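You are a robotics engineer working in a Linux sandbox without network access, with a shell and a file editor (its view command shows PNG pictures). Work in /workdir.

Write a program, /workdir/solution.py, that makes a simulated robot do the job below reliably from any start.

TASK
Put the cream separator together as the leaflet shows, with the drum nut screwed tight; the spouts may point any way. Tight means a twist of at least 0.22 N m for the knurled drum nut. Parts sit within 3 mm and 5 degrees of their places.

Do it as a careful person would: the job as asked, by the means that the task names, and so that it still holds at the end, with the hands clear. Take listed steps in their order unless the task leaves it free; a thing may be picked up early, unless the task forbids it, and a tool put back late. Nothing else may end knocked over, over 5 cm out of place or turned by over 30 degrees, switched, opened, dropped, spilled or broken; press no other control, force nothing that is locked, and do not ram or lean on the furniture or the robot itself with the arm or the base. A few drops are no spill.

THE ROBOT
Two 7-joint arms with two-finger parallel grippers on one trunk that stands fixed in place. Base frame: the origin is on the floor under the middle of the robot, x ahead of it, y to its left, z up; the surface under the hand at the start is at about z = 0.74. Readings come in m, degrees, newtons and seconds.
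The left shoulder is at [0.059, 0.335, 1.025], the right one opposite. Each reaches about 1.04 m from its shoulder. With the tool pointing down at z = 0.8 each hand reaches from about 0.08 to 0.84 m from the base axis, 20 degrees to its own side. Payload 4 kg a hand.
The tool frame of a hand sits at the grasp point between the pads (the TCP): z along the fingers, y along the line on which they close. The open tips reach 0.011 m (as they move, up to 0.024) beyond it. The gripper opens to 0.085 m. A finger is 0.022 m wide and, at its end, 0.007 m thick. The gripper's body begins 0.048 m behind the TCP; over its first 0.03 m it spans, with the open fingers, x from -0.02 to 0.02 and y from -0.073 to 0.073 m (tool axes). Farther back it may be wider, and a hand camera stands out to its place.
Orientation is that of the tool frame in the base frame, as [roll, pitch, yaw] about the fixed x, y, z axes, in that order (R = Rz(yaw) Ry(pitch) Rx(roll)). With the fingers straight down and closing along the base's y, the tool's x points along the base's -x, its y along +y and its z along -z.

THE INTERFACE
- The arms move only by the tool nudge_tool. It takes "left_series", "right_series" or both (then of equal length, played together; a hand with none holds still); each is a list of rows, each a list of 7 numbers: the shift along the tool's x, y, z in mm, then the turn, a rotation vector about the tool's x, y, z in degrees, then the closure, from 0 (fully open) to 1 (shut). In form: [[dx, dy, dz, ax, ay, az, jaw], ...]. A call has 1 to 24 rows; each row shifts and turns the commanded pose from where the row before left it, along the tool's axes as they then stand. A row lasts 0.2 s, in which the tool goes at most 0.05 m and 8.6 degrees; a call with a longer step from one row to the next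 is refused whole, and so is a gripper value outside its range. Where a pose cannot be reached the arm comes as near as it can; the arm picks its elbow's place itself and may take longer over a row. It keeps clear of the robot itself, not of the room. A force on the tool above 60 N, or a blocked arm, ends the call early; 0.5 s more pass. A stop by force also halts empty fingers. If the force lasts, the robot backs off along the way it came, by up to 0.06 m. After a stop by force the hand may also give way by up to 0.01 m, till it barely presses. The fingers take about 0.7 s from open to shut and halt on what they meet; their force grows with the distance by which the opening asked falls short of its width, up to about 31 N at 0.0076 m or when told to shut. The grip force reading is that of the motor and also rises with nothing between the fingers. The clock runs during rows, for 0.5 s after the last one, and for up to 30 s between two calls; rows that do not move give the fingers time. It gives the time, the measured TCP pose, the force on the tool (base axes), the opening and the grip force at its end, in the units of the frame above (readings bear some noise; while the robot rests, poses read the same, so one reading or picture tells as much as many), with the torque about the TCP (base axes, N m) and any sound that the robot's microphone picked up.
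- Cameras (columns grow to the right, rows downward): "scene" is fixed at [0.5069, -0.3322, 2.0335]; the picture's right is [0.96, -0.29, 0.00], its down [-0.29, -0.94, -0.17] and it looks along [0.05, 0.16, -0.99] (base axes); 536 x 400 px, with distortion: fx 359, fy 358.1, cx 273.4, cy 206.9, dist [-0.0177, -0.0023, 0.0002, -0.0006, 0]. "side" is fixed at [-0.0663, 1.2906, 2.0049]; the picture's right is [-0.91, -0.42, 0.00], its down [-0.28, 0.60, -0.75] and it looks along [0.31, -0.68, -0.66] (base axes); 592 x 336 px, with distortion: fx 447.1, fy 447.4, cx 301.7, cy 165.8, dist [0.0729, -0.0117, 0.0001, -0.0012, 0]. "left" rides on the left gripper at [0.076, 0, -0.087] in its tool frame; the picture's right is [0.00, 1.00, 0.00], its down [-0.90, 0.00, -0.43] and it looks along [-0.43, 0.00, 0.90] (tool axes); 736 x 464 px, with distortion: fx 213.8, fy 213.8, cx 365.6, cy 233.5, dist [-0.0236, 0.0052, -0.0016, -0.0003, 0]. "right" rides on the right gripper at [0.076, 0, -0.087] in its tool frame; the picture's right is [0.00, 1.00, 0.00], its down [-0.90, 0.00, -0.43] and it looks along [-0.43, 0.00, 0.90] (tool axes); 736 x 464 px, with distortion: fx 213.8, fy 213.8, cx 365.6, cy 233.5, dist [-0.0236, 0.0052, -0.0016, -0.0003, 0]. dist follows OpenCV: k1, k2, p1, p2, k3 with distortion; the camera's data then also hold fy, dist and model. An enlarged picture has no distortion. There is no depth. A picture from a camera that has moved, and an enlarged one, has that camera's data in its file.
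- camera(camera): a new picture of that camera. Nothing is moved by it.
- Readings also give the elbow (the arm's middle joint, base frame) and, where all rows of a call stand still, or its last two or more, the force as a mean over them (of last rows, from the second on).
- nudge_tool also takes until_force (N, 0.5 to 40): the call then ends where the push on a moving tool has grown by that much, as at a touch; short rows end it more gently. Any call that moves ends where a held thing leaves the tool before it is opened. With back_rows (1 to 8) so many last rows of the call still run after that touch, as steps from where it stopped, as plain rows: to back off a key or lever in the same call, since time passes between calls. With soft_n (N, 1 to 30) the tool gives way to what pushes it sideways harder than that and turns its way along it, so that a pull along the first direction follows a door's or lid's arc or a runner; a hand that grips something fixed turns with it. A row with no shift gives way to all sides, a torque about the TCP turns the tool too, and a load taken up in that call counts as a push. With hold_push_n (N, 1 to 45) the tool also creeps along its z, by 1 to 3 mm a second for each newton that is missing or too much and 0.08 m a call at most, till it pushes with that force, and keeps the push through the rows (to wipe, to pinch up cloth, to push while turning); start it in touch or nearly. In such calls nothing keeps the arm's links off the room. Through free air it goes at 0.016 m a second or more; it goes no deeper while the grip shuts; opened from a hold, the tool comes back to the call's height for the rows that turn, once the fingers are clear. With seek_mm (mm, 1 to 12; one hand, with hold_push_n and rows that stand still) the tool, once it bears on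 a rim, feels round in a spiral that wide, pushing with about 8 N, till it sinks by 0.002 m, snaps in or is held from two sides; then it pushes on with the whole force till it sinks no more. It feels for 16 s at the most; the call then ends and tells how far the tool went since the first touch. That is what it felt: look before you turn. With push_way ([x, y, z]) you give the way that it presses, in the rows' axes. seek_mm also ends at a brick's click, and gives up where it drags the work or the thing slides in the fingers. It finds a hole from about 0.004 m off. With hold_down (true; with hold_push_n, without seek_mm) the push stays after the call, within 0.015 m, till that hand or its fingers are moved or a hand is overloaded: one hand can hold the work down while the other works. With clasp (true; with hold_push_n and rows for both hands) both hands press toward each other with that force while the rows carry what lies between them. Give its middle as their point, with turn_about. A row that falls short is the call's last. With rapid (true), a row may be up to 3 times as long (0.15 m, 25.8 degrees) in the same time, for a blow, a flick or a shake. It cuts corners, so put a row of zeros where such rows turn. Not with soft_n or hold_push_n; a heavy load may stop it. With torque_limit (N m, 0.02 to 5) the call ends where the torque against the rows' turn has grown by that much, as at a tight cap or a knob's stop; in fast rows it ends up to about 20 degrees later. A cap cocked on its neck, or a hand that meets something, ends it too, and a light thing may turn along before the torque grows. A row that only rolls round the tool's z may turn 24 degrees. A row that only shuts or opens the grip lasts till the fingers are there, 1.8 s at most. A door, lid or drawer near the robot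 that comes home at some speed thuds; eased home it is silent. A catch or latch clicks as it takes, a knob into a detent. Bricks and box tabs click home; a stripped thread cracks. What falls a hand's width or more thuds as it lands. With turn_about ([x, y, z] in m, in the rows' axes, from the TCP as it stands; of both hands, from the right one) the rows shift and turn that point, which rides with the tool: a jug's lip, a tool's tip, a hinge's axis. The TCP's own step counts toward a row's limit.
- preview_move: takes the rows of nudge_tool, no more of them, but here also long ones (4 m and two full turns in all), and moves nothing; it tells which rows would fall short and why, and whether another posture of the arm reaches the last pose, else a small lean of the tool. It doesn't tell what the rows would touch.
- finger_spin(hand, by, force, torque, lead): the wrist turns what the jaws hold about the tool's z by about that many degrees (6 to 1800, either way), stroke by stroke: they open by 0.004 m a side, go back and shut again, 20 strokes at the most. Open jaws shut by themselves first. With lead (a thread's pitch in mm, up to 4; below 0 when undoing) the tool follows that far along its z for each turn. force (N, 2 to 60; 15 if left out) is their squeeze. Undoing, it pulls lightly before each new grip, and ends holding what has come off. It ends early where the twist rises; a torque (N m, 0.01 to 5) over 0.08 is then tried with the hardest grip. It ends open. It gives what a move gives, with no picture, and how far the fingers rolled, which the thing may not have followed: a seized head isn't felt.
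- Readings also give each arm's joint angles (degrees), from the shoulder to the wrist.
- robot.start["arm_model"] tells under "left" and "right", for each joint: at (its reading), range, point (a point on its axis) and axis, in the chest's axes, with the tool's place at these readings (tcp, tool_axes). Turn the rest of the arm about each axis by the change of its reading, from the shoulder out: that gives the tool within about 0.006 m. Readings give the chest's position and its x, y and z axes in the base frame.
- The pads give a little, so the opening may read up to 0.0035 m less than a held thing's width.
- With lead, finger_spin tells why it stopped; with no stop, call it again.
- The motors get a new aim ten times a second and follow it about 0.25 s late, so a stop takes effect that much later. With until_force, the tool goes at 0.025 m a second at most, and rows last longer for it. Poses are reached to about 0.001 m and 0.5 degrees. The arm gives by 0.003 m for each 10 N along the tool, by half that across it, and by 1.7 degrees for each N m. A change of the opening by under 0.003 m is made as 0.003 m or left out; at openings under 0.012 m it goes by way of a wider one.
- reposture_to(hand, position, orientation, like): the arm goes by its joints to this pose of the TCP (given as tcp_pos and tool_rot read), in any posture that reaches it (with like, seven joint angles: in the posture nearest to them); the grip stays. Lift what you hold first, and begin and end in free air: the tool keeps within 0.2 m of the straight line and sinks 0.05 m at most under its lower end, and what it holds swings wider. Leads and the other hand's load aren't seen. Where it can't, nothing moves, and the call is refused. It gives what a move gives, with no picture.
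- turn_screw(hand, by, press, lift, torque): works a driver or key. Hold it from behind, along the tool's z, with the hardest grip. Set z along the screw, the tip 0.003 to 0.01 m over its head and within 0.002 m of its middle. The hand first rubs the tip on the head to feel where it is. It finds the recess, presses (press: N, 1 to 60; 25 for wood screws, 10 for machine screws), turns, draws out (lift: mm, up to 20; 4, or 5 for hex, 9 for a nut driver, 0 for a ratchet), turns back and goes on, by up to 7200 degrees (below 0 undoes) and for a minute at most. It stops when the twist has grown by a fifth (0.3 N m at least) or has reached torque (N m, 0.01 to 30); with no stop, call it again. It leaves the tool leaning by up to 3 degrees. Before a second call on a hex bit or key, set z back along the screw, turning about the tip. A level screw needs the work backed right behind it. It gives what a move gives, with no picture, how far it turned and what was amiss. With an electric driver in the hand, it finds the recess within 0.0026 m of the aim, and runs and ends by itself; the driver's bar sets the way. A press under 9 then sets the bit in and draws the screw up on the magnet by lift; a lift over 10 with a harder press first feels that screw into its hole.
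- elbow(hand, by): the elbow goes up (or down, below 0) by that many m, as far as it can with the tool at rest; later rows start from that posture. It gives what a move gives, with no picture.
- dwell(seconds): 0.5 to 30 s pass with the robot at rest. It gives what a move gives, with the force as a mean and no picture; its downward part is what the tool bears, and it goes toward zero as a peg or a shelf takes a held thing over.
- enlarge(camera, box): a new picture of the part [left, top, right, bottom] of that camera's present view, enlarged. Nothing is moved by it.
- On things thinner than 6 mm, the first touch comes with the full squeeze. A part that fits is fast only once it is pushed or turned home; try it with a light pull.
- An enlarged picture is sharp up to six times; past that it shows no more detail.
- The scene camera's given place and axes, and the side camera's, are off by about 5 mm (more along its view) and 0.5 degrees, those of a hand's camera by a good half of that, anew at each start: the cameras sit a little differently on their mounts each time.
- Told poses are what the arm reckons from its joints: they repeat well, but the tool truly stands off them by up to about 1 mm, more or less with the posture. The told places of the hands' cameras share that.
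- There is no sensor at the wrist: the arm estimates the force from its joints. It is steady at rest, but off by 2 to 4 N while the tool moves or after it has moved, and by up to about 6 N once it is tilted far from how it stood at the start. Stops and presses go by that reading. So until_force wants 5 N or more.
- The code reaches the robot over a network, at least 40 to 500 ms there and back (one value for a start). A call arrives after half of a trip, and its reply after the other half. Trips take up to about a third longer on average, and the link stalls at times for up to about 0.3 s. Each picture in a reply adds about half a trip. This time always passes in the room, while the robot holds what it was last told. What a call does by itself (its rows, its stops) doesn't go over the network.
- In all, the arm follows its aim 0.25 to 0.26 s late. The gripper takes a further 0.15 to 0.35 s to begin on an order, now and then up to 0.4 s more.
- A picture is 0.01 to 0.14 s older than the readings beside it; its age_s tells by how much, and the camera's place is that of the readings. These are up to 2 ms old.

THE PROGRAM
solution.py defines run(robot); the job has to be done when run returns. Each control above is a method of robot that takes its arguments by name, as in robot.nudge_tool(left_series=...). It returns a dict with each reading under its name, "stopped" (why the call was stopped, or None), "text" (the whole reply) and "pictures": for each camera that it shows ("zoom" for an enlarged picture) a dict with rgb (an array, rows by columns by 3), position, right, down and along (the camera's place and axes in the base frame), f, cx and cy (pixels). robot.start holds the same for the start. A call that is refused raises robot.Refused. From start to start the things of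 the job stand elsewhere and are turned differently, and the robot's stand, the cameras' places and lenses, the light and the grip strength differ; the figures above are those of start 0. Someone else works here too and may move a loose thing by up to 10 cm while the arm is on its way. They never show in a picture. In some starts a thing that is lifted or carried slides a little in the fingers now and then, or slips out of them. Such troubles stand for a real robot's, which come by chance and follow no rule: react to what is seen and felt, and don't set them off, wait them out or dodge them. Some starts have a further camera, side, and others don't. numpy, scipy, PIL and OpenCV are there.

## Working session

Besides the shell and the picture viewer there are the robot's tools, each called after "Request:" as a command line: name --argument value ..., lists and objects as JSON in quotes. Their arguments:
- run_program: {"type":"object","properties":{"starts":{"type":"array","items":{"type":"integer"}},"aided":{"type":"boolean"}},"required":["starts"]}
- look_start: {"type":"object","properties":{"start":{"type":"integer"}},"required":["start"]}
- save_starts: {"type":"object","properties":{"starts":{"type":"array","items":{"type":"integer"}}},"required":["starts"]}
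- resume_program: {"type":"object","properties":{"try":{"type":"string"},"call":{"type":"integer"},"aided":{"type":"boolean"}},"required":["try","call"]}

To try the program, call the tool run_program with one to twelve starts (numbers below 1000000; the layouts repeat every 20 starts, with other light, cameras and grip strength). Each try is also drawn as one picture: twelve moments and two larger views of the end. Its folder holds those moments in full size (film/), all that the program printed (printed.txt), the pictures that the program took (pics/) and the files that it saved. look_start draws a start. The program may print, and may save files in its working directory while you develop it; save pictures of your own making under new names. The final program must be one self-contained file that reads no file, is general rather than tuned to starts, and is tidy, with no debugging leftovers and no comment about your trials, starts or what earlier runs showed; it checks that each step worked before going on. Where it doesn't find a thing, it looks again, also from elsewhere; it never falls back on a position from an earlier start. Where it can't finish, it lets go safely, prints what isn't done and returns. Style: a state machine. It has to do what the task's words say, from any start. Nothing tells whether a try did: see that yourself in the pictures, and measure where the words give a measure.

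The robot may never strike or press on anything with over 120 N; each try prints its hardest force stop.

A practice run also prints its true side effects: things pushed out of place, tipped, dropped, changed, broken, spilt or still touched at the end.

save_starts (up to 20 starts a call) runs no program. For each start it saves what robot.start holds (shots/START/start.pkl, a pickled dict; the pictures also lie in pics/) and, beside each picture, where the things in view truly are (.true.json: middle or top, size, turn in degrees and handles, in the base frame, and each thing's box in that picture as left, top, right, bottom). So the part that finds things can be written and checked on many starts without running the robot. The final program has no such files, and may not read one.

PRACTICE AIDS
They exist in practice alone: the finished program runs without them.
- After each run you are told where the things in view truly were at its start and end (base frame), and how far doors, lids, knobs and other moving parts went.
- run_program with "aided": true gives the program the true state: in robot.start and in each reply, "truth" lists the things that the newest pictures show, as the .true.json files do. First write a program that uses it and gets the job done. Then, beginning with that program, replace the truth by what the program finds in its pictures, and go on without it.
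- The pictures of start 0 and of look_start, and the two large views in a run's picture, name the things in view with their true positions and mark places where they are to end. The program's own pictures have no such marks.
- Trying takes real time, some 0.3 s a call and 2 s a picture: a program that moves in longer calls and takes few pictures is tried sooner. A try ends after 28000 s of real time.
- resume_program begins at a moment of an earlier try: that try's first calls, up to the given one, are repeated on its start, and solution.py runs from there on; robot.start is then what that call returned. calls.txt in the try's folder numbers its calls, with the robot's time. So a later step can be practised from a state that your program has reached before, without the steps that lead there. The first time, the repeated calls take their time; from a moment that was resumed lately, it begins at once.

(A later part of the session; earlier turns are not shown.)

View /workdir/dev/o.png

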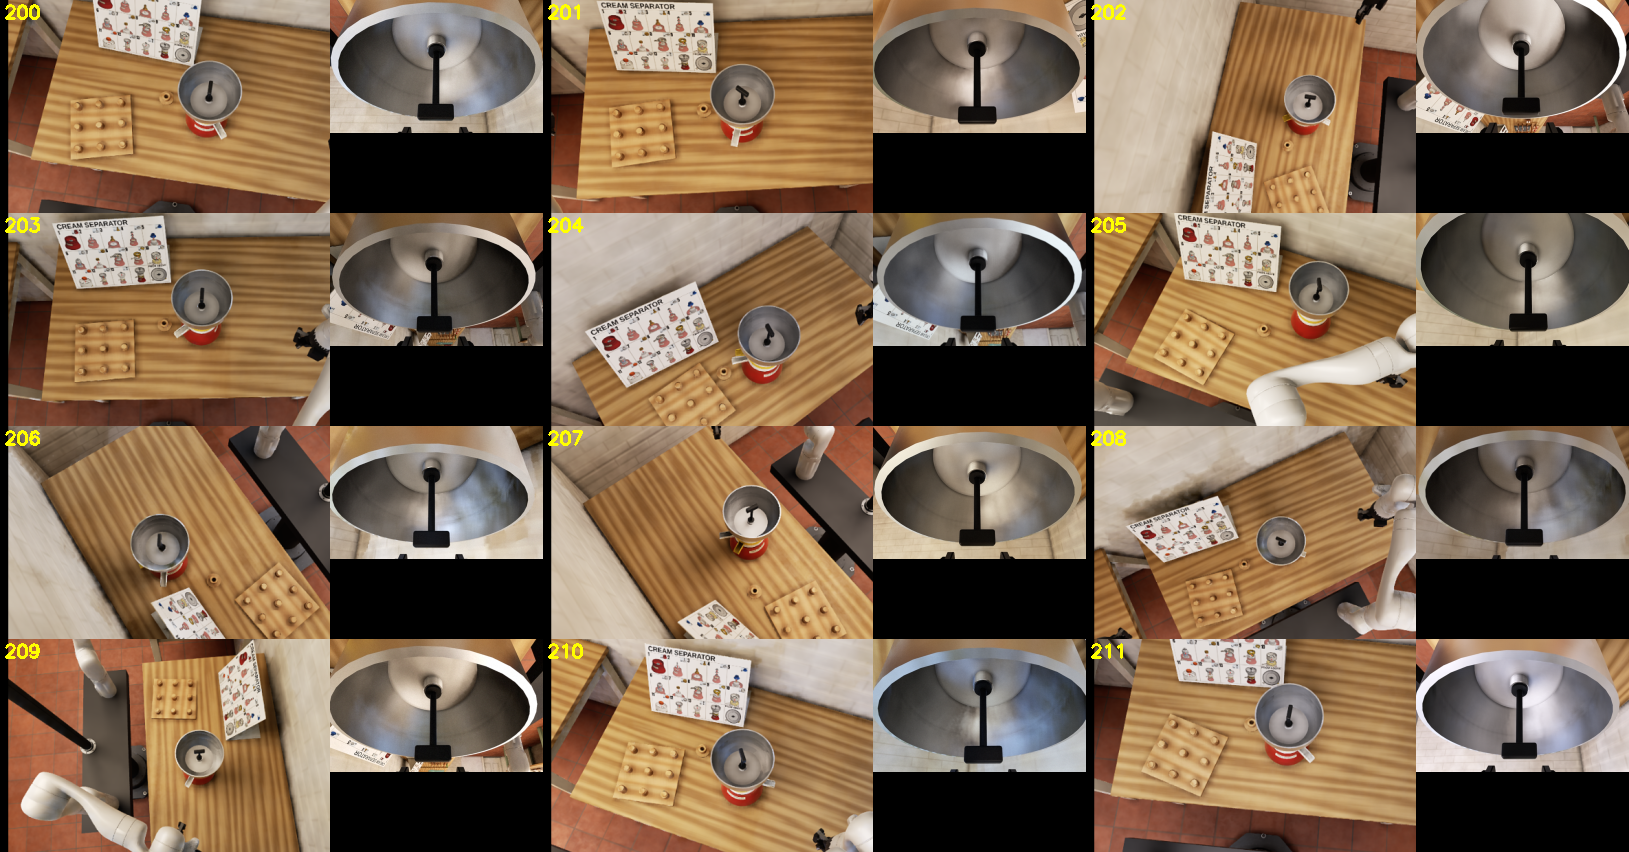

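```bash
cd /workdir && cat src/15_shapes.py src/20_arm.py | cut -c1-140
```

```text
# ---------------------------------------------------------------- the parts' shapes

def box_points(low, high, spacing):
    """Points on the faces of a box."""
    counts = np.ceil(np.subtract(high, low) / spacing).astype(int) + 1
    index = np.indices(counts).reshape(3, -1).T
    index = index[((index == 0) | (index == counts - 1)).any(axis=1)]
    return low + index / np.maximum(counts - 1, 1) * np.subtract(high, low)


def box_silhouette(box, camera):
    """The edges of a box between a face that a camera sees and one that it doesn't."""
    facing = np.array([camera < box[0], camera > box[1]])
    for along in range(3):
        a, b = (along + 1) % 3, (along + 2) % 3
        for side_a, side_b in np.ndindex(2, 2):
            if facing[side_a, a] != facing[side_b, b]:
                line = box * 0.85 + box[::-1] * 0.15
                line[:, a], line[:, b] = box[side_a, a], box[side_b, b]
                yield line


def ring(radius, height, count):
    around = level((np.arange(count) + 0.5) * 360.0 / count)
    return radius * around + height * UP, np.cross(UP, around)


class Shape:
    """A body that is round about its z axis, but for some boxes. All arguments are in mm.

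    outline: (radius, height) corners of its section; circles: its sharp round edges;
    flanks: smooth sides whose silhouettes show; boxes: (low, high) corners, whose silhouettes
    count if the body has no paint; paint: (radius, height, colour) of a face seen from above;
    low_circles and low_flanks count only for a camera that looks from the side or from below;
    clutter: boxes round the parts that show further edges, which could be taken for another thing.
    """
    CELL = 0.5 * MM

    def __init__(self, name, outline=(), circles=(), flanks=(), boxes=(), paint=None,
                 low_circles=(), low_flanks=(), clutter=()):
        self.name, self.paint = name, paint
        self.outline = np.reshape(outline, (-1, 2)) * MM
        self.circles = np.reshape(circles, (-1, 2)) * MM
        self.flanks = np.reshape(flanks, (-1, 2, 2)) * MM
        self.all_circles = np.reshape([*circles, *low_circles], (-1, 2)) * MM
        self.all_flanks = np.reshape([*flanks, *low_flanks], (-1, 2, 2)) * MM
        self.boxes, self.clutter = np.reshape(boxes, (-1, 2, 3)) * MM, np.reshape(clutter, (-1, 2, 3)) * MM
        self.radius, self.height = self.outline.max(axis=0, initial=0.0)
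        self.section = np.zeros([round(size / self.CELL) + 4 for size in (self.height, self.radius)], np.uint8)
        if len(outline):
            cv2.fillPoly(self.section, [np.int32(np.round(self.outline / self.CELL)) + [0, 1]], 1)
            self.section = cv2.erode(self.section, np.ones((3, 3), np.uint8))
        self.cloud = self.surface(1.8 * MM)
        self.probe = self.surface(7 * MM)
        self.size = np.linalg.norm(self.probe, axis=1).max()

    def surface(self, spacing):
        points = [box_points(low, high, spacing) for low, high in self.boxes]
        for a, b in zip(self.outline, np.roll(self.outline, -1, axis=0)):
            for r, z in np.linspace(a, b, int(np.linalg.norm(b - a) / spacing) + 1, endpoint=False):
                points.append(ring(r, z, int(2 * np.pi * r / spacing) + 1)[0])
        return np.vstack(points)

    def resting_tilts(self):
        """The tilts at which the body can rest on a flat top: on a side of its hull under its middle."""
        hull = cv2.convexHull(np.float32([*self.outline, (0, 0), (0, self.height)]))[:, 0]
        sides = np.roll(hull, -1, axis=0) - hull
        share = (([0, self.height / 2] - hull) * sides).sum(axis=1) / (sides ** 2).sum(axis=1)
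        stable = (abs(share - 0.5) < 0.55) & ((2 * hull + sides)[:, 0] > 0)
        return np.round(abs(heading_of(sides[stable])), 1)

    def holds(self, points):
        """Which points lie inside the body."""
        rows, columns = self.section.shape
        row = np.clip(points[..., 2] / self.CELL + 1.5, 0, rows - 1).astype(int)
        radius = np.hypot(points[..., 0], points[..., 1])
        inside = self.section[row, np.minimum(radius / self.CELL + 0.5, columns - 1).astype(int)] > 0
        for low, high in self.boxes:
            inside |= ((points > low + self.CELL) & (points < high - self.CELL)).all(axis=-1)
        return inside

    def edges(self, camera):
        """Points on the edges that a camera may see, and the edges' directions there."""
        above = unit(camera)[2] > 0.5
        circles, flanks = (self.circles, self.flanks) if above else (self.all_circles, self.all_flanks)
        pieces = [ring(r, z, int(np.clip(1.5 * r / MM + 12, 20, 80))) for r, z in circles]
        lines = [] if self.paint else [l for box in self.boxes for l in box_silhouette(box, camera)]
        for (r0, z0), (r1, z1) in flanks:
            cosine = (r0 + (r1 - r0) * (camera[2] - z0) / (z1 - z0)) / (np.hypot(*camera[:2]) + MM)
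            if abs(cosine) < 0.9:
                apart = np.degrees(np.arccos(cosine)) * np.array([-1, 1])
                for out in level(heading_of(camera) + apart):
                    lines.append((r0 * out + z0 * UP, r1 * out + z1 * UP))
        for a, b in lines:
            count = int(np.linalg.norm(b - a) / (3 * MM)) + 2
            pieces.append((np.linspace(a, b, count), np.tile(unit(b - a), (count, 1))))
        return np.vstack([p for p, _ in pieces]), np.vstack([d for _, d in pieces])


def spout(name, inside, circles, nozzle, paint):
    outline = [(54.5, 6), (54.5, 0), (58.5, 0), (58.5, 6), (64, 6), (64, 32), (61, 32), (60, 31), *inside]
    return Shape(name, outline, [(64, 32), (60, 31), *circles], paint=paint,
                 boxes=[((63, -13, 4), (64 + nozzle, 13, 24))], low_circles=[(64, 6), (54.5, 0.5)],
                 clutter=[((63, -15, 4), (66 + nozzle, 15, 26))])


MOTOR = Shape("motor base",
              [(0, 0), (86, 0), (86, 14), (66, 80), (66, 112), (62, 112), (60, 110), (60, 86),
               (20, 86), (20, 90), (6, 90), (6, 98), (0, 98)],
              [(66, 112), (60, 110), (20, 90)], paint=(40, 86, "red"))
DRUM_BASE = Shape("drum base", [(0, 0), (40, 0), (40, 12), (8, 12), (8, 90), (6, 93), (0, 93)],
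                  [(40, 12), (6, 93)], [((8, 20), (8, 76))], paint=(26, 12, "grey"),
                  low_circles=[(40, 0.7)])
DISTRIBUTOR = Shape("distributor",
                    [(10.5, 0), (28, 0), (28, 1), (16, 16), (12, 16), (12, 55), (10.3, 57), (8.5, 57),
                     (8.5, 2)],
                    [(28, 1), (16, 16), (8.5, 57)], [((12, 20), (12, 52))], paint=(22, 8, "brass"),
                    low_circles=[(10.5, 0), (8.5, 2)], low_flanks=[((27, 2.3), (17, 14.8))])
HOLLOW_CONE = [(12.6, 13.3), (15.2, 13.3), (25.9, 0), (29, 0), (29, 0.8)]
DISC = Shape("cone disc", [*HOLLOW_CONE, (16.7, 16), (12.6, 16)],
             [(29, 0.8), (16.7, 16), (12.6, 16)], paint=(14.7, 16, "grey"),
             low_circles=[(16.8, 13.2), (12.6, 13.3)], low_flanks=[((28, 2), (17.7, 14.8))])
PARTING_CONE = Shape("parting cone", [*HOLLOW_CONE, (17.2, 15.5), (17.2, 27), (12.6, 27)],
                     [(29, 0.8), (17, 26.7), (12.6, 27)], paint=(15, 27, "blue"),
                     low_circles=[(16.8, 13.2), (12.6, 13.3)],
                     low_flanks=[((28, 2), (18, 14.5)), ((17.2, 17), (17.2, 25))])
HOOD = Shape("drum hood",
             [(34.5, 0), (37.5, 0), (37.5, 38), (20.5, 58), (21.6, 59), (21.6, 66), (20.4, 68),
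              (8.6, 68), (8.6, 55), (18, 55), (34.5, 36)],
             [(21.6, 67.5), (8.6, 68)], [((37.5, 4), (37.5, 34))], paint=(15, 68, "grey"),
             low_circles=[(37.5, 0), (34.5, 0), (37.5, 38)], low_flanks=[((36, 39.8), (22, 56.2))])
NUT = Shape("drum nut", [(10, 0), (17, 0), (17, 16), (8.4, 16), (8.4, 1.7)],
            [(16.7, 16), (8.4, 16)], paint=(12.5, 16, "brass"),
            low_circles=[(16.7, 0), (10, 0), (8.4, 1.7)], low_flanks=[((16.8, 2), (16.8, 14))])
SKIM_SPOUT = spout("skim spout", [(60, 9), (44, 9), (44, 28.4), (40.8, 28.4), (40.8, 6)],
                   [(44, 28.4), (40.8, 28.4)], 61, (62.3, 32, "grey"))
CREAM_SPOUT = spout("cream spout", [(60, 10), (48.5, 10), (31, 28.6), (27.7, 28.4), (45, 6)],
                    [(27.7, 28.4)], 46, (40, 20, "yellow"))
CHAMBER = Shape("float chamber",
                [(54.5, 0), (58.5, 0), (58.5, 6), (64, 6), (64, 68), (61, 68), (60, 67), (60, 35.4),
                 (30.7, 35.4), (30.7, 40), (27, 39), (27, 35.4), (4.8, 35.4), (4.8, 31.5), (54.5, 31.5)],
                [(64, 68), (60, 67), (30.7, 40), (4.8, 35.4)], paint=(16, 35.4, "grey"),
                low_circles=[(64, 6), (54.5, 0.5), (4.8, 31.5)], low_flanks=[((64, 9), (64, 65))])
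FLOAT = Shape("float", [(0, 0), (24, 0), (26, 2), (26, 18), (24, 20), (0, 20)],
              [(26, 18), (26, 2)], paint=(14, 20, "orange"), low_flanks=[((26, 4), (26, 16))])
BOWL = Shape("bowl",
             [(8.2, 0), (58.5, 0), (58.5, 6), (64, 6), (64, 15), (101, 62), (101, 101.3), (96.9, 101.3),
              (96.9, 62), (58, 12), (13.5, 12), (13.5, 24.2), (10.4, 24.2), (8.2, 22)],
             [(101, 101.3), (96.9, 101.3), (8.2, 22)], paint=(99, 101.3, "grey"))
TAP = Shape("tap",
            [(0, 0), (5, 0), (7.2, 5), (7.2, 17.3), (12, 17.3), (12, 21.4), (4.2, 21.4), (4.2, 104),
             (0, 104)],
            [(11.9, 17.3), (11.9, 21.4), (5, 0)], [((4.2, 28), (4.2, 100)), ((7.2, 6), (7.2, 16))],
            [((-5.8, -20.9, 103.5), (5.8, 20.9, 121.3))])
STAND = Shape("stand", [(0, 0), (30, 0), (30, 6), (15.5, 6), (15.5, 26), (8.5, 26), (8.5, 6), (0, 6)],
              [(30, 6), (15.5, 26), (8.5, 26)], paint=(23, 6, "wood"))
PEG = Shape("peg", [(0, 0), (14.5, 0), (14.5, 36), (11.4, 36), (11.4, 41), (0, 41)], [(11, 41), (14.5, 36)],
            boxes=[((-38, -38, 0), (38, 38, 10))], paint=(5, 41, "wood"),
            clutter=[((-14, -14, 12), (14, 14, 41))])
LEAFLET = Shape("leaflet", boxes=[((-4, -214, 0), (2, 214, 330))])
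CONES = (DISC, PARTING_CONE)
NOZZLES = {shape: Shape("nozzle", boxes=shape.boxes / MM) for shape in (SKIM_SPOUT, CREAM_SPOUT)}
BOARD, PEG_SHELF, PEG_PITCH, TAP_MIDDLE = 10 * MM, 23 * MM, 88 * MM, 60.5 * MM

# The leaflet's steps: each part, and the height in mm over the table at which its foot ends.
STEPS = [(MOTOR, 0), (DRUM_BASE, 90), (DISTRIBUTOR, 101.5), *[(DISC, 104 + 3.85 * k) for k in range(8)],
         (PARTING_CONE, 134.8), (HOOD, 101.3), (NUT, 169.1), (SKIM_SPOUT, 106), (CREAM_SPOUT, 131.8),
         (CHAMBER, 158), (FLOAT, 194), (BOWL, 220), (TAP, 227.7)]
ORDER = [shape for shape, _ in STEPS]


class Thing:
    """A shape at a place; `axes` turns the shape's own axes into the base frame."""

    def __init__(self, shape, place, axes=None):
        self.shape, self.place = shape, np.array(place, float)
        self.axes = np.eye(3) if axes is None else axes

    def to_base(self, points):
        return self.place + points @ self.axes.T

    def to_own(self, points):
        return (points - self.place) @ self.axes

    def carried(self, place, axes):
        """The thing in the base frame, if it is given in a frame that stands at this pose."""
        return Thing(self.shape, place + axes @ self.place, axes @ self.axes)

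    def seen_from(self, place, axes):
        return Thing(self.shape, (self.place - place) @ axes, axes.T @ self.axes)

    def turned(self, rotation):
        """The thing after a rotation about its middle."""
        return Thing(self.shape, self.middle + rotation @ (self.place - self.middle), rotation @ self.axes)

    def flipped(self):
        return self.turned(turn(180 * self.axes[:, 0]))

    @property
    def middle(self):
        return self.to_base(self.shape.height / 2 * UP)

    @property
    def lowest(self):
        return self.to_base(self.shape.cloud)[:, 2].min()

    @property
    def tilt(self):
        return float(np.degrees(np.arccos(np.clip(self.axes[2, 2], -1, 1))))


def apart(a, b):
    return float(np.linalg.norm((a.place - b.place)[:2]))


# ---------------------------------------------------------------- the arms

UPPER_ARM, FOREARM, WRIST_TO_TCP = 0.4208, 0.3143, 0.3095
FULL_OPENING = 0.085
CAMERA_PLACE = np.array([0.0763, 0.0, -0.0867])
CAMERA_AXES = np.array([[0.0, 1.0, 0.0], [-0.9026, 0.0, -0.4305], [-0.4305, 0.0, 0.9026]])


def tip_reach(opening):
    """How far the finger tips reach beyond the TCP."""
    return np.sqrt(0.057 ** 2 - (opening / 2 - 0.006) ** 2) - 0.033


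def hand_boxes(opening):
    """Boxes, in the tool frame, round the pads, the gripper's front, and all that is behind it."""
    half, tip = opening / 2 / MM, tip_reach(opening) / MM

    def both_sides(*boxes):
        return [((x0, min(s * y0, s * y1), z0), (x1, max(s * y0, s * y1), z1))
                for (x0, y0, z0), (x1, y1, z1) in boxes for s in (1, -1)]

    pads = both_sides(((-11, half, tip - 7), (11, half + 7, tip)),
                      ((-11, half, tip - 38), (11, half + 13, tip - 7)))
    front = both_sides(((-14, half + 2, tip - 48), (14, half + 22, tip - 38)),
                       ((-19, half, tip - 68), (19, half + 32, tip - 48)))
    front.append(((-20, -40, -70), (20, 40, -48)))
    back = [((-20, -70, -95), (20, 70, -62)), ((-38, -38, -150), (38, 38, -84)),
            ((-55, -20, -120), (-38, 20, -84)), ((38, -13, -120), (98, 13, -83)),
            ((38, -45, -165), (78, 45, -136))]
    return [np.array(boxes) * MM for boxes in (pads, front, back)]


def hand_touches(points, opening, margin):
    """Whether any of some points, given in the tool frame, comes within a margin of the hand."""
    points = np.reshape(points, (-1, 3))
    return any(((points > low - margin) & (points < high + margin)).all(axis=1).any()
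               for low, high in np.vstack(hand_boxes(opening)))


@lru_cache(maxsize=64)
def hand_points(opening):
    """Points on the pads, and points on the rest of the hand and the wrist."""
    pads, front, back = hand_boxes(opening)
    wrist = [ring(0.04 if z > -0.26 else 0.055, z, 12)[0] for z in np.arange(-0.36, -0.15, 0.02)]
    return (np.vstack([box_points(*box, 0.007) for box in pads]),
            np.vstack([box_points(*box, 0.015) for box in (*front, *back)] + wrist))


def line(start, end, step=0.045, angle=8.0):
    """Evenly spaced poses from start (left out) to end."""
    (p0, a0), (p1, a1) = start, end
    rotation = turn_vector(a0.T @ a1)
    count = int(np.ceil(max(np.linalg.norm(p1 - p0) / step, np.linalg.norm(rotation) / angle, 1e-6)))
    share = np.arange(1, count + 1)[:, None] / count
    return list(zip(p0 + share * (p1 - p0), a0 @ turn(share * rotation)))


class Arm:
    """One arm: its readings, what it can reach, and its moves."""

    def __init__(self, robot, readings, side):
        self.robot, self.readings, self.side = robot, readings, side
        self.outward = 1.0 if side == "left" else -1.0
        model = robot.start["arm_model"][side]
        self.shoulder = np.add(model["point"][1], robot.start["chest position"])
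        self.opening, self.load = FULL_OPENING, None
        self.mount, self.offset, self.wood = np.zeros(6), np.zeros(3), None
        self.lens = robot.start["pictures"][side]

    def read(self, name):
        return np.array(self.readings[f"{self.side}_{name}"], float)

    @property
    def place(self):
        return self.read("tcp_pos") + self.offset

    @property
    def axes(self):
        return Rotation.from_euler("xyz", self.read("tool_rot"), degrees=True).as_matrix()

    @property
    def width(self):
        return float(self.read("grip_width"))

    @property
    def held(self):
        """The load, as a thing in the base frame."""
        return self.load.carried(self.place, self.axes)

    @property
    def flipped(self):
        """Whether the shoulder has gone over backward, where it soon meets a limit."""
        _, pitch, roll = self.read("joint angles")[:3]
        return pitch < 0 and abs(roll) > 50

    def body(self, load):
        """Points on the hand and on a load in it, in the tool frame; a load sags beside the fingers."""
        points = [*hand_points(self.opening), *hand_points(self.width)]
        if load:
            probe = load.to_base(load.shape.probe)
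            points += [probe, probe + 0.09 * abs(probe[:, 1:2]) * UP]
        return np.vstack(points)

    def limbs(self, wrist):
        """The elbow's axis and the forearm's direction for places of the wrist, with the elbow up."""
        reach = np.linalg.norm(wrist - self.shoulder, axis=-1, keepdims=True)
        out = (wrist - self.shoulder) / reach
        hinge = unit(np.cross(UP, out))
        run = (UPPER_ARM ** 2 - FOREARM ** 2 + reach ** 2) / (2 * reach)
        rise = np.sqrt(np.maximum(UPPER_ARM ** 2 - run ** 2, 0.0))
        return hinge, unit((reach - run) * out - rise * np.cross(out, hinge))

    def posture(self, place, axes):
        """The wrist's place and its three angles at poses of the tool."""
        along = axes[..., 2]
        wrist = place - WRIST_TO_TCP * along
        hinge, forearm = self.limbs(wrist)
        pivot = unit(np.cross(forearm, along))
        bend = np.degrees(np.arccos(np.clip((forearm * along).sum(-1), -1, 1)))
        return wrist, signed_angle(hinge, pivot, forearm), bend, signed_angle(-pivot, axes[..., 1], along)

    def poses(self, wrists, angles):
        """The tool's poses at places and angles of the wrist."""
        def turned(vectors, about, by):
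            return (turn(about * by[:, None]) @ vectors[..., None])[..., 0]

        hinge, forearm = self.limbs(wrists)
        pivot = turned(hinge, forearm, angles[:, 0])
        along = turned(forearm, pivot, angles[:, 1])
        across = turned(-pivot, along, angles[:, 2])
        return wrists + WRIST_TO_TCP * along, np.stack([np.cross(across, along), across, along], axis=-1)

    def forearm(self, place, axes):
        """Points on the middle line of the forearm."""
        wrist = place - WRIST_TO_TCP * axes[..., 2]
        return wrist[..., None, :] - np.linspace(0, FOREARM, 8)[:, None] * self.limbs(wrist)[1][..., None, :]

    def ease(self, place, axes):
        """Room that poses leave to the arm's limits: below 0 none, from 1 on plenty."""
        wrist, twist, bend, roll = self.posture(place, axes)
        reach = np.linalg.norm(wrist - self.shoulder, axis=-1)
        return np.min([(0.728 - reach) / 0.035, (reach - 0.27) / 0.06, (113 - bend) / 12,
                       (bend - 14) / 20, (125 - abs(twist)) / 40, (160 - abs(roll)) / 50,
                       (wrist[..., 0] - 0.17) / 0.08], axis=0)

    def row(self, shift=(0, 0, 0), rotation=(0, 0, 0)):
        closure = np.clip(1 - self.opening / FULL_OPENING, 0, 1)
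        return [float(v) for v in (*np.divide(shift, MM), *rotation, closure)]

    def rows(self, poses):
        p0, a0, rows = self.place, self.axes, []
        for p1, a1 in poses:
            rows.append(self.row(a0.T @ (p1 - p0), turn_vector(a0.T @ a1)))
            p0, a0 = p1, a1
        return rows

    def call(self, control, **arguments):
        reply = getattr(self.robot, control)(**arguments)
        self.readings.update(reply)
        return reply

    def play(self, rows, **options):
        """Runs rows; returns why they were stopped, or None."""
        for first in range(0, len(rows), 24):
            series = {f"{self.side}_series": rows[first:first + 24]}
            stopped = self.call("nudge_tool", **series, **options)["stopped"]
            if stopped:
                return stopped
        return None

    def move(self, *waypoints, step=0.045, **options):
        """Goes through (place, axes) waypoints; returns why it was stopped, or None."""
        poses, last = [], (self.place, self.axes)
        for waypoint in waypoints:
            poses += line(last, waypoint, step)
            last = waypoint
        return self.play(self.rows(poses), **options)

    def grip(self, opening):
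        self.opening = opening
        self.play([self.row()])

    def let_go(self, opening):
        self.load = None
        self.grip(opening)

    def is_at(self, place, axes, distance, angle):
        return (np.linalg.norm(place - self.place) < distance
                and np.linalg.norm(turn_vector(self.axes.T @ axes)) < angle)

    def repose(self, place, axes):
        """Goes to a pose by the joints, in the posture with the elbow up, if the robot finds a way."""
        wrist, twist, bend, roll = self.posture(place, axes)
        span = wrist - self.shoulder
        reach = np.linalg.norm(span)
        pitch = np.degrees(np.arccos(span[2] / reach)) - corner(UPPER_ARM, reach, FOREARM)
        like = [-self.outward * heading_of(span), pitch, 0.0, 180 - corner(UPPER_ARM, FOREARM, reach),
                self.outward * twist, bend, self.outward * roll]
        with suppress(self.robot.Refused):
            self.call("reposture_to", hand=self.side, position=place.tolist(), like=[float(a) for a in like],
                      orientation=Rotation.from_matrix(axes).as_euler("xyz", degrees=True).tolist())

    def look(self, points=None):
        """An enlarged view that takes in some points, or else all that lies ahead of the fingers."""
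        size = np.array(self.lens["rgb"].shape[1::-1])
        if points is None:
            box = [0.213 * size[0], 0, 0.787 * size[0], 0.574 * size[1]]
        else:
            seen = ((points - self.place) @ self.axes - CAMERA_PLACE) @ CAMERA_AXES.T
            pixels = self.lens["f"] * seen[:, :2] / np.maximum(seen[:, 2:], 0.02)
            pixels = np.clip(pixels + [self.lens["cx"], self.lens["cy"]], 0, size)
            low, high = pixels.min(axis=0), pixels.max(axis=0)
            finest = max(0.26 * MM * self.lens["f"] / np.median(seen[:, 2]), 1 / 4.5)
            half = size / 2 * min(max(*(high - low + 24) / size, finest), 1.0)
            middle = np.clip((low + high) / 2, half, size - half)
            box = [*(middle - half), *(middle + half)]
        picture = self.robot.enlarge(camera=self.side, box=[int(round(v)) for v in box])["pictures"]["zoom"]
        # The picture's own pose is newer than the readings, and the one that sightings refer to.
        axes = np.array([picture[name] for name in ("right", "down", "along")]).T @ CAMERA_AXES
        self.readings[f"{self.side}_tool_rot"] = Rotation.from_matrix(axes).as_euler("xyz", degrees=True)
        self.offset += picture["position"] - self.axes @ CAMERA_PLACE - self.place
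        pads, front, _ = hand_boxes(self.width)
        return View(picture, self, [self.place + box_points(low - MM, high + MM, 1.0) @ self.axes.T
                                    for low, high in (*pads, *front)])

    def swivel(self):
        """How far the elbow has swung from its highest place."""
        out = unit(self.place - WRIST_TO_TCP * self.axes[:, 2] - self.shoulder)
        elbow = self.read("elbow") - self.shoulder
        top, elbow = UP - out * out[2], elbow - out * (out @ elbow)
        return float(signed_angle(top, elbow, out))
```

```bash
cd /workdir && sed -n 1,279p src/40_plan.py
```

```text
# ---------------------------------------------------------------- planning

class Terrain:
    """The heights of what stands on the table, the walls behind and beside it, and the other hand."""
    CELL = 2 * MM
    CORNER = np.array([-0.1, -1.1])

    def __init__(self, things, walls, hand=None):
        self.heights, self.grown = np.full((750, 1000), TABLE, np.float32), {}
        for thing in things:
            cloud = thing.to_base(thing.shape.cloud)
            np.maximum.at(self.heights, self.cells(cloud), np.float32(cloud[:, 2]))
        self.walls, self.hand = walls, None if hand is None else KDTree(hand)

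    def cells(self, points):
        cells = np.int32((points[..., :2] - self.CORNER) / self.CELL)
        return np.clip(cells[..., 0], 0, 749), np.clip(cells[..., 1], 0, 999)

    def lack(self, points, beside, below):
        """By how much each set of points must rise to keep these margins, given in mm."""
        if beside not in self.grown:
            size = 2 * round(beside * MM / self.CELL) + 1
            form = cv2.MORPH_ELLIPSE if size < 20 else cv2.MORPH_RECT
            self.grown[beside] = cv2.dilate(self.heights, cv2.getStructuringElement(form, (size, size)))
        return (self.grown[beside][self.cells(points)] + below * MM - points[..., 2]).max(axis=-1)

    def buries(self, thing):
        """The share of a thing that is inside or under others."""
        return (self.lack(thing.to_base(thing.shape.probe)[:, None], 0, -3) > 0).mean()

    def barred(self, points):
        """Which sets of points reach into a wall or close to the other hand."""
        barred = ((points[..., 0] > self.walls[0]) | (points[..., 1] < self.walls[1])).any(axis=-1)
        if self.hand is not None:
            gaps = self.hand.query(points[..., ::5, :], distance_upper_bound=0.025)[0]
            barred |= np.isfinite(gaps).any(axis=-1)
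        return barred


def posed(points, places, axes):
    return places[..., None, :] + points @ np.swapaxes(axes, -1, -2)


def burden(arm, terrain, places, axes, openings, headroom, drop=0.0):
    """How awkward tool poses are (infinitely so if impossible), and by how much they must rise.

    The pads are at the first opening and the rest at the second. The arm has to reach
    `headroom` higher as well, and a pose may rise by `drop` to come clear.
    """
    ease = np.minimum(arm.ease(places, axes), arm.ease(places + headroom * UP, axes))
    cost, rise, near = np.full(len(places), np.inf), np.zeros(len(places)), ease > 0
    if near.any():
        pads = posed(hand_points(openings[0])[0], places[near], axes[near])
        body = posed(hand_points(openings[1])[1], places[near], axes[near])
        forearm = terrain.lack(arm.forearm(places[near], axes[near]), 45, 60)
        lack = np.max([terrain.lack(pads, 2, 1), terrain.lack(body, 4, 3), forearm], axis=0).clip(0)
        tight = 0.4 * (terrain.lack(pads, 8, 1) > lack + MM) + 0.8 * (terrain.lack(body, 14, 9) > lack)
        roll = arm.posture(places[near], axes[near])[3]
        value = tight + 40 * lack + 3 * (1 - np.minimum(ease[near], 1)) ** 2 + (roll / 130) ** 2
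        cost[near] = np.where((lack > drop + 0.3 * MM) | terrain.barred(body), np.inf, value)
        rise[near] = lack
    return cost, rise


class Grip:
    """How a shape is taken. All arguments are in mm.

    The pads close to `width` on the point at `height`, which is on the axis or else on the wall
    at radius `rim`. They reach up to `depth` past that point but stay above `floor`, and open
    by `gap` to come and go. The part may be let go up to `drop` over its seat. From `entry`
    over its seat on, it has to be lined up exactly. A soft part is pressed in by `squeeze` only.
    On the seat the hand must be free to turn by `sweep` degrees to both sides.
    """
    SLANT = 0.0  # The angle of the jaws' line to the part's foot.

    def __init__(self, width, height, depth, gap, floor=None, entry=0, rim=0, drop=0, squeeze=99, sweep=0):
        self.width, self.height, self.depth, self.entry, self.rim, self.drop = (
            np.array([width, height, depth, entry, rim, drop]) * MM)
        self.floor = None if floor is None else floor * MM
        self.opening = min((width + gap) * MM, FULL_OPENING)
        self.closed, self.sweep = max(width - squeeze, 0) * MM, sweep
        self.loose = min(self.opening, self.width + 10 * MM)
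        self.doubt = 1.5 * MM + 0.014 * self.rim  # How well the held part's height is known.

    def fits(self, reading):
        """Whether an opening reads as it does on the part; the pads give a little."""
        return max(self.width - 4.5 * MM, MM) < reading < self.width + 2.5 * MM

    def loads(self, shape):
        """The ways to hold a shape: its pose in the tool frame, and the tool's lean from its axis.

        A grip without a floor may be made from any side on which the open hand is clear.
        """
        leans = range(-165, 181, 15) if self.floor is None else (0, 10, 20, 30, 40, 50, 58, -10, -20)
        for lean, side in product(leans, (-1, 1) if self.rim else (0,)):
            axes, angle, depth = attitude(0, lean), np.radians(abs(lean)), self.depth
            if self.floor is not None:
                depth = min(depth, (self.height - self.floor - 0.011 * np.sin(angle)) / np.cos(angle))
            place = self.height * UP + axes @ [0, side * self.rim, depth - tip_reach(self.width)]
            load = Thing(shape, np.zeros(3)).seen_from(place, axes)
            if depth >= 2.5 * MM and (self.floor is not None or not hand_touches(
                    load.to_base(shape.cloud), self.opening, 0.4 * MM)):
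                yield load, lean

    def way(self, axes):
        """The direction from which the open hand comes, and in which it leaves."""
        return UP

    def settled(self, load):
        """How a load lies once the pads have closed on it."""
        return load


class SlantGrip(Grip):
    """One finger goes aslant into the hole of a disc, and the other comes onto its sloping wall."""
    SLANT, WALL = 25.0, 40.0

    def __init__(self):
        super().__init__(9, height=14.65, depth=10, gap=8, rim=12, drop=30)

    def loads(self, shape):
        for side in (-1, 1):
            axes = attitude(0, 0) @ turn([-side * self.SLANT, 0, 0])
            place = self.height * UP + axes @ [0, side * self.rim, self.depth - tip_reach(self.opening)]
            yield Thing(shape, np.zeros(3)).seen_from(place, axes), 0

    def way(self, axes):
        return -axes[:, 2]

    def settled(self, load):
        """The wall tips till it lies flat on the pad."""
        pivot = np.array([0.0, 0.0, tip_reach(self.width) - self.depth / 2])
        rotation = turn([np.sign(load.axes[1, 2]) * (self.WALL - self.SLANT), 0, 0])
        return load.carried(pivot - rotation @ pivot, rotation)


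class FaceGrip(Grip):
    """The pads close on the two flat faces of a part that lies on its side."""

    def loads(self, shape):
        for side in (-1, 1):
            axes = turn([90 * side, 0, 0])
            place = self.height * UP + (self.depth - tip_reach(self.width)) * axes[:, 2]
            yield Thing(shape, np.zeros(3)).seen_from(place, axes), 0


GRIPS = {
    DRUM_BASE: Grip(16, height=62, depth=16, gap=24, floor=40, entry=9, sweep=45),
    DISTRIBUTOR: Grip(23, height=38, depth=15, gap=20, floor=20, entry=83),
    DISC: Grip(57, height=0.5, depth=6, gap=16, floor=-11, entry=42, drop=30),
    PARTING_CONE: Grip(33.5, height=23, depth=7, gap=18, floor=14, entry=26, squeeze=5),
    HOOD: Grip(75, height=33, depth=8, gap=10, floor=18, entry=18),
    NUT: Grip(33.5, height=12, depth=10, gap=18, floor=3, entry=14, sweep=45),
    SKIM_SPOUT: Grip(4.5, height=29, depth=8, gap=8.5, floor=19, entry=7, rim=62.5),
    CREAM_SPOUT: Grip(4.5, height=28, depth=12, gap=9.5, floor=13, entry=7, rim=62),
    CHAMBER: Grip(4.5, height=61, depth=14, gap=14, floor=42, entry=7, rim=62),
    FLOAT: Grip(52, height=14, depth=8, gap=16, floor=4, entry=6, drop=4),
    BOWL: Grip(4.5, height=89, depth=16, gap=20, floor=66, entry=7, rim=99),
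    TAP: Grip(42, height=112.4, depth=0, gap=18, entry=18),
}
STEM_GRIPS = [Grip(8.4, height, depth=0, gap=14) for height in (36, 46, 56, 68, 80, 88)]
# Further grips, for parts that have fallen.
RESCUE_GRIPS = {
    DRUM_BASE: [Grip(16, height=33, depth=10, gap=12), Grip(16, height=55, depth=8, gap=12),
                Grip(16, height=76, depth=8, gap=24)],
    DISTRIBUTOR: [Grip(23, height=28, depth=8, gap=12), Grip(23, height=50, depth=7, gap=20)],
    DISC: [Grip(57, height=0.5, depth=6, gap=16), SlantGrip()],
    PARTING_CONE: [Grip(57, height=0.5, depth=6, gap=16, squeeze=5),
                   Grip(33.5, height=23, depth=6, gap=18, squeeze=5)],
    HOOD: [Grip(75, height=14, depth=8, gap=10)],
    NUT: [Grip(33.5, height=8, depth=4, gap=18), Grip(33.5, height=8, depth=4, gap=9),
          FaceGrip(16, height=8, depth=5, gap=12)],
    SKIM_SPOUT: [Grip(4.5, height=1.5, depth=3, gap=10, rim=56.5),
                 Grip(4.5, height=29, depth=6, gap=8, rim=62.5)],
    CREAM_SPOUT: [Grip(4.5, height=1.5, depth=3, gap=10, rim=56.5)],
    CHAMBER: [Grip(9.5, height=12, depth=6, gap=14, rim=59.3)],
    FLOAT: [Grip(52, height=10, depth=5, gap=16), FaceGrip(20, height=10, depth=0, gap=12)],
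    BOWL: [],
}
FINGERTIPS = Grip(0, height=0, depth=0, gap=0)
HEADINGS = np.arange(-180.0, 180.0, 5.0)
MIDDLE = np.array([0.5, -0.1, TABLE])
RETREAT = 0.09  # How far a hand keeps back before and after a handover.
HANDOVER = 6.0  # About what a handover costs.


class Move:
    """A way to handle a part; `load` is the part's pose in the tool frame.

    It ends on the part's seat with the tool's axes as `put`, or with the part at `spot`. That is
    in the air if the other hand takes the part over there for the move `onward`. With neither
    of the two, the end is chosen once the part is in the hand.
    """

    def __init__(self, cost, arm, grip, load, put=None, spot=None, onward=None):
        self.cost, self.arm, self.grip, self.load = cost, arm, grip, load
        self.put, self.spot, self.onward = put, spot, onward


def cheapest(moves):
    """The possible ones of some moves, the least awkward first."""
    return sorted((move for move in moves if np.isfinite(move.cost)), key=lambda move: move.cost)


def holding(thing, load):
    """The tool's pose at which a load is where a thing is."""
    axes = thing.axes @ load.axes.T
    return thing.place - axes @ load.place, axes


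def seat_burden(arm, load, axes, goal, terrain, top):
    grip = GRIPS[load.shape]
    return burden(arm, terrain, goal - axes @ load.place, axes, (grip.width + 4 * MM, grip.loose),
                  top + 0.015 - goal[2], grip.drop)[0]


def take_burden(arm, part, grip, load, terrain, short=0.0):
    """The tool's places and axes all round a part for a way of holding it, and their burdens.

    In a tight place the fingers may stay `short` of their usual depth.
    """
    axes = part.axes @ turn(HEADINGS[:, None] * UP) @ load.axes.T
    places, cost = part.place - axes @ load.place, np.full(len(axes), np.inf)
    slope = np.maximum(abs(axes[:, 2, 1]) - np.sin(np.radians(grip.SLANT)), 0)
    usable = (slope < 0.22) & (axes[:, 2, 2] < -0.4)
    cost[usable], rise = burden(arm, terrain, places[usable], axes[usable], (grip.opening,) * 2, 0.08, short)
    places[usable, 2] += np.minimum(rise, short)
    cost[usable] += np.minimum(rise, short) / MM
    return places, axes, cost + 4 * slope


def hindrance(part, goal, loose):
    """For each heading of a seated part, how much a nozzle on it is in the way of the loose things."""
    points = [thing.to_base(thing.shape.probe)[:, :2] for thing in loose if thing is not part]
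    if part.shape not in NOZZLES or not points:
        return np.zeros(len(HEADINGS))
    ends = goal + (part.shape.boxes[0, 1, 0] - 0.015) * level(HEADINGS)
    return np.interp(KDTree(np.vstack(points)).query(ends[:, :2])[0], [0.03, 0.06, 0.1], [3.0, 0.5, 0.0])


def seating_moves(arm, part, goal, terrains, top, loose=()):
    """For each way of holding a part, the best move that brings it straight to its seat."""
    grip, nozzle = GRIPS[part.shape], hindrance(part, goal, loose)
    for load, lean in grip.loads(part.shape):
        places, axes, take = take_burden(arm, part, grip, load, terrains[0])
        if np.isinf(take).all():
            continue
        ends, span = attitude(HEADINGS, lean), grip.sweep // 5
        put = seat_burden(arm, load, ends, goal, terrains[1], top)
        put = np.max([np.roll(put, k) for k in range(-span, span + 1)], axis=0)
        turns = wrap(HEADINGS - tool_heading(axes)[:, None])
        total = take[:, None] + put + abs(turns) / 400
        total += np.interp(heading_of(part.axes[:, 0]) + turns, HEADINGS, nozzle, period=360)
        first, second = np.unravel_index(total.argmin(), total.shape)
        yield Move(total[first, second] + abs(lean) / 50 + 0.3 * (lean < 0), arm, grip,
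                   part.seen_from(places[first], axes[first]), ends[second])


def all_loads(shape):
    return [(grip, load) for grip in (GRIPS[shape], *RESCUE_GRIPS[shape]) for load, _ in grip.loads(shape)]


def pick_ups(arm, part, terrain):
    """For each way of holding a part, however it lies, the best move that comes down to pick it up."""
    for grip, load in all_loads(part.shape):
        places, axes, costs = take_burden(arm, part, grip, load, terrain, 1.6 * MM * (part.shape is NUT))
        place, axes, cost = places[costs.argmin()], axes[costs.argmin()], costs.min()
        load = part.seen_from(place, axes)
        passing = load.to_base(part.shape.probe) - np.arange(0.004, 0.06, 0.008)[:, None, None] * axes[2]
        if np.isfinite(cost) and (grip.SLANT or not hand_touches(passing, grip.opening, 0.4 * MM)):
            yield Move(cost + 3 * (1 + axes[2, 2]) + bool(grip.SLANT), arm, grip, load)


def drags(arm, part, terrain):
    """Moves in which the fingertips bear on a part and draw it over the table into the open."""
    points = part.to_base(part.shape.probe) + (TABLE - part.lowest) * UP
    axes = np.concatenate([attitude(HEADINGS[::2], lean) for lean in (0, 20, 40, -10, -20)])
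    ways = np.linspace(0, 0.05, 4)[:, None] * level(HEADINGS[::3])[:, None]
    lack = terrain.lack(points + ways[:, :, None], 0, 0)
```

```bash
cd /workdir && grep -n "#\|\"\"\"" src/30_vision.py src/35_find.py | cut -c1-170 | sed 's/^src\///' ; sed -n 292,377p src/40_plan.py | grep "#\|\"\"\""
```

```text
30_vision.py:1:# ---------------------------------------------------------------- seeing
30_vision.py:10:    """Strength of the edges in a picture, and their directions as doubled angles."""
30_vision.py:21:    """Which points have one of the things between them and an eye."""
30_vision.py:34:    """An enlarged picture from a hand camera, whose mount is off by the arm's `mount`."""
30_vision.py:48:        """Leaves out the part of the picture that lies between some points."""
30_vision.py:62:        """Which points are in the picture with none of the things before them."""
30_vision.py:72:        """Visible edge points of things, and second points a little farther along the edges."""
30_vision.py:87:        """The picture's edges next to the points: how far along the normals, and how clear."""
30_vision.py:100:        """The view with the edges of some things wiped out."""
30_vision.py:123:    """Points after each of the moves: a shift and a turn about the pivot, in the frame's axes."""
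30_vision.py:129:    """How far a pose may be off, in mm and degrees."""
30_vision.py:134:    """Things laid onto the edges in a view by one common move.
30_vision.py:139:    """
30_vision.py:161:        """Finds the pose roughly: the best of many random moves breed finer ones."""
30_vision.py:186:        """Finds the pose finely, by least squares on the nearest edges."""
35_find.py:2:# Lowest and highest tint of each paint, counted from that of the table's wood.
35_find.py:10:    """A view redrawn as a map of the plane at a height; rows run along x and columns along y."""
35_find.py:36:        """Likely places of a shape that stands `rise` over the plane."""
35_find.py:54:        """Scores, places and headings at which an image is high inside a pattern and low outside."""
35_find.py:69:    """Points all over a rectangle that is given in mm."""
35_find.py:74:    """Redness and blueness of colours, whatever their brightness."""
35_find.py:80:    """How far a thing's colour in a view is from its paint; a glaring face tells less."""
35_find.py:96:    """All sightings in a plan of an upright shape that stands at one of some heights."""
35_find.py:111:    """The ways a shape can look from above: its axes, and points and directions of its edges."""
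35_find.py:125:    """Poses, however turned, in which a shape on the terrain best fits a view's edges; best first.
35_find.py:128:    """
35_find.py:157:        # Edges of a rare direction count more, or every long straight edge would fit a side view.
35_find.py:175:    """The thing on the table in the nearest of its resting poses, on the same line of sight."""
35_find.py:183:    """A sighting of a thing that rests on a level top."""
35_find.py:189:    """Sightings of a shape that may lie in any way among known things; best first."""
35_find.py:215:    """Settles which face of a nut or a float is up: the nut's bore is chamfered at its foot."""
35_find.py:227:    """The tap on the table, where it rests on collar and head; `heading` is from head to tip."""
35_find.py:235:    """A lying tap whose collar and head rest on a board, as far as the terrain has one under them."""
35_find.py:243:    """All sightings of the lying tap: a T that is darker than its ground, or in a shadow less warm."""
35_find.py:260:    """A spout turned so that its nozzle lies on the strip that is least like wood."""
35_find.py:277:    """The commonest warm tint in some plans."""
35_find.py:285:    """The leaflet, found by the pale strip along its foot; None if the view doesn't show it."""
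35_find.py:297:    """The board with its three by three pegs, from the cones that are on it."""
35_find.py:306:    """Groups the sightings by thing, best first, and drops those whose room a better one takes.
35_find.py:309:    """
35_find.py:328:    """Finds how a hand camera sits, from groups of sightings of one resting thing each."""
    """Places on the table with room for an upright shape."""
    """Upright poses in which a part can be left, each with the cost of going on from there."""
        """The best move that leaves a load standing; if need be, it is let go just over the table."""
    """Whether an open hand comes to its load along its fingers, clear of that and of the other hand."""
    """Moves that pass a load in the air to the other hand, which can then leave it standing."""
    """The lying tap in a tool that has it between the pads; heading 0 is toward the tip."""
```

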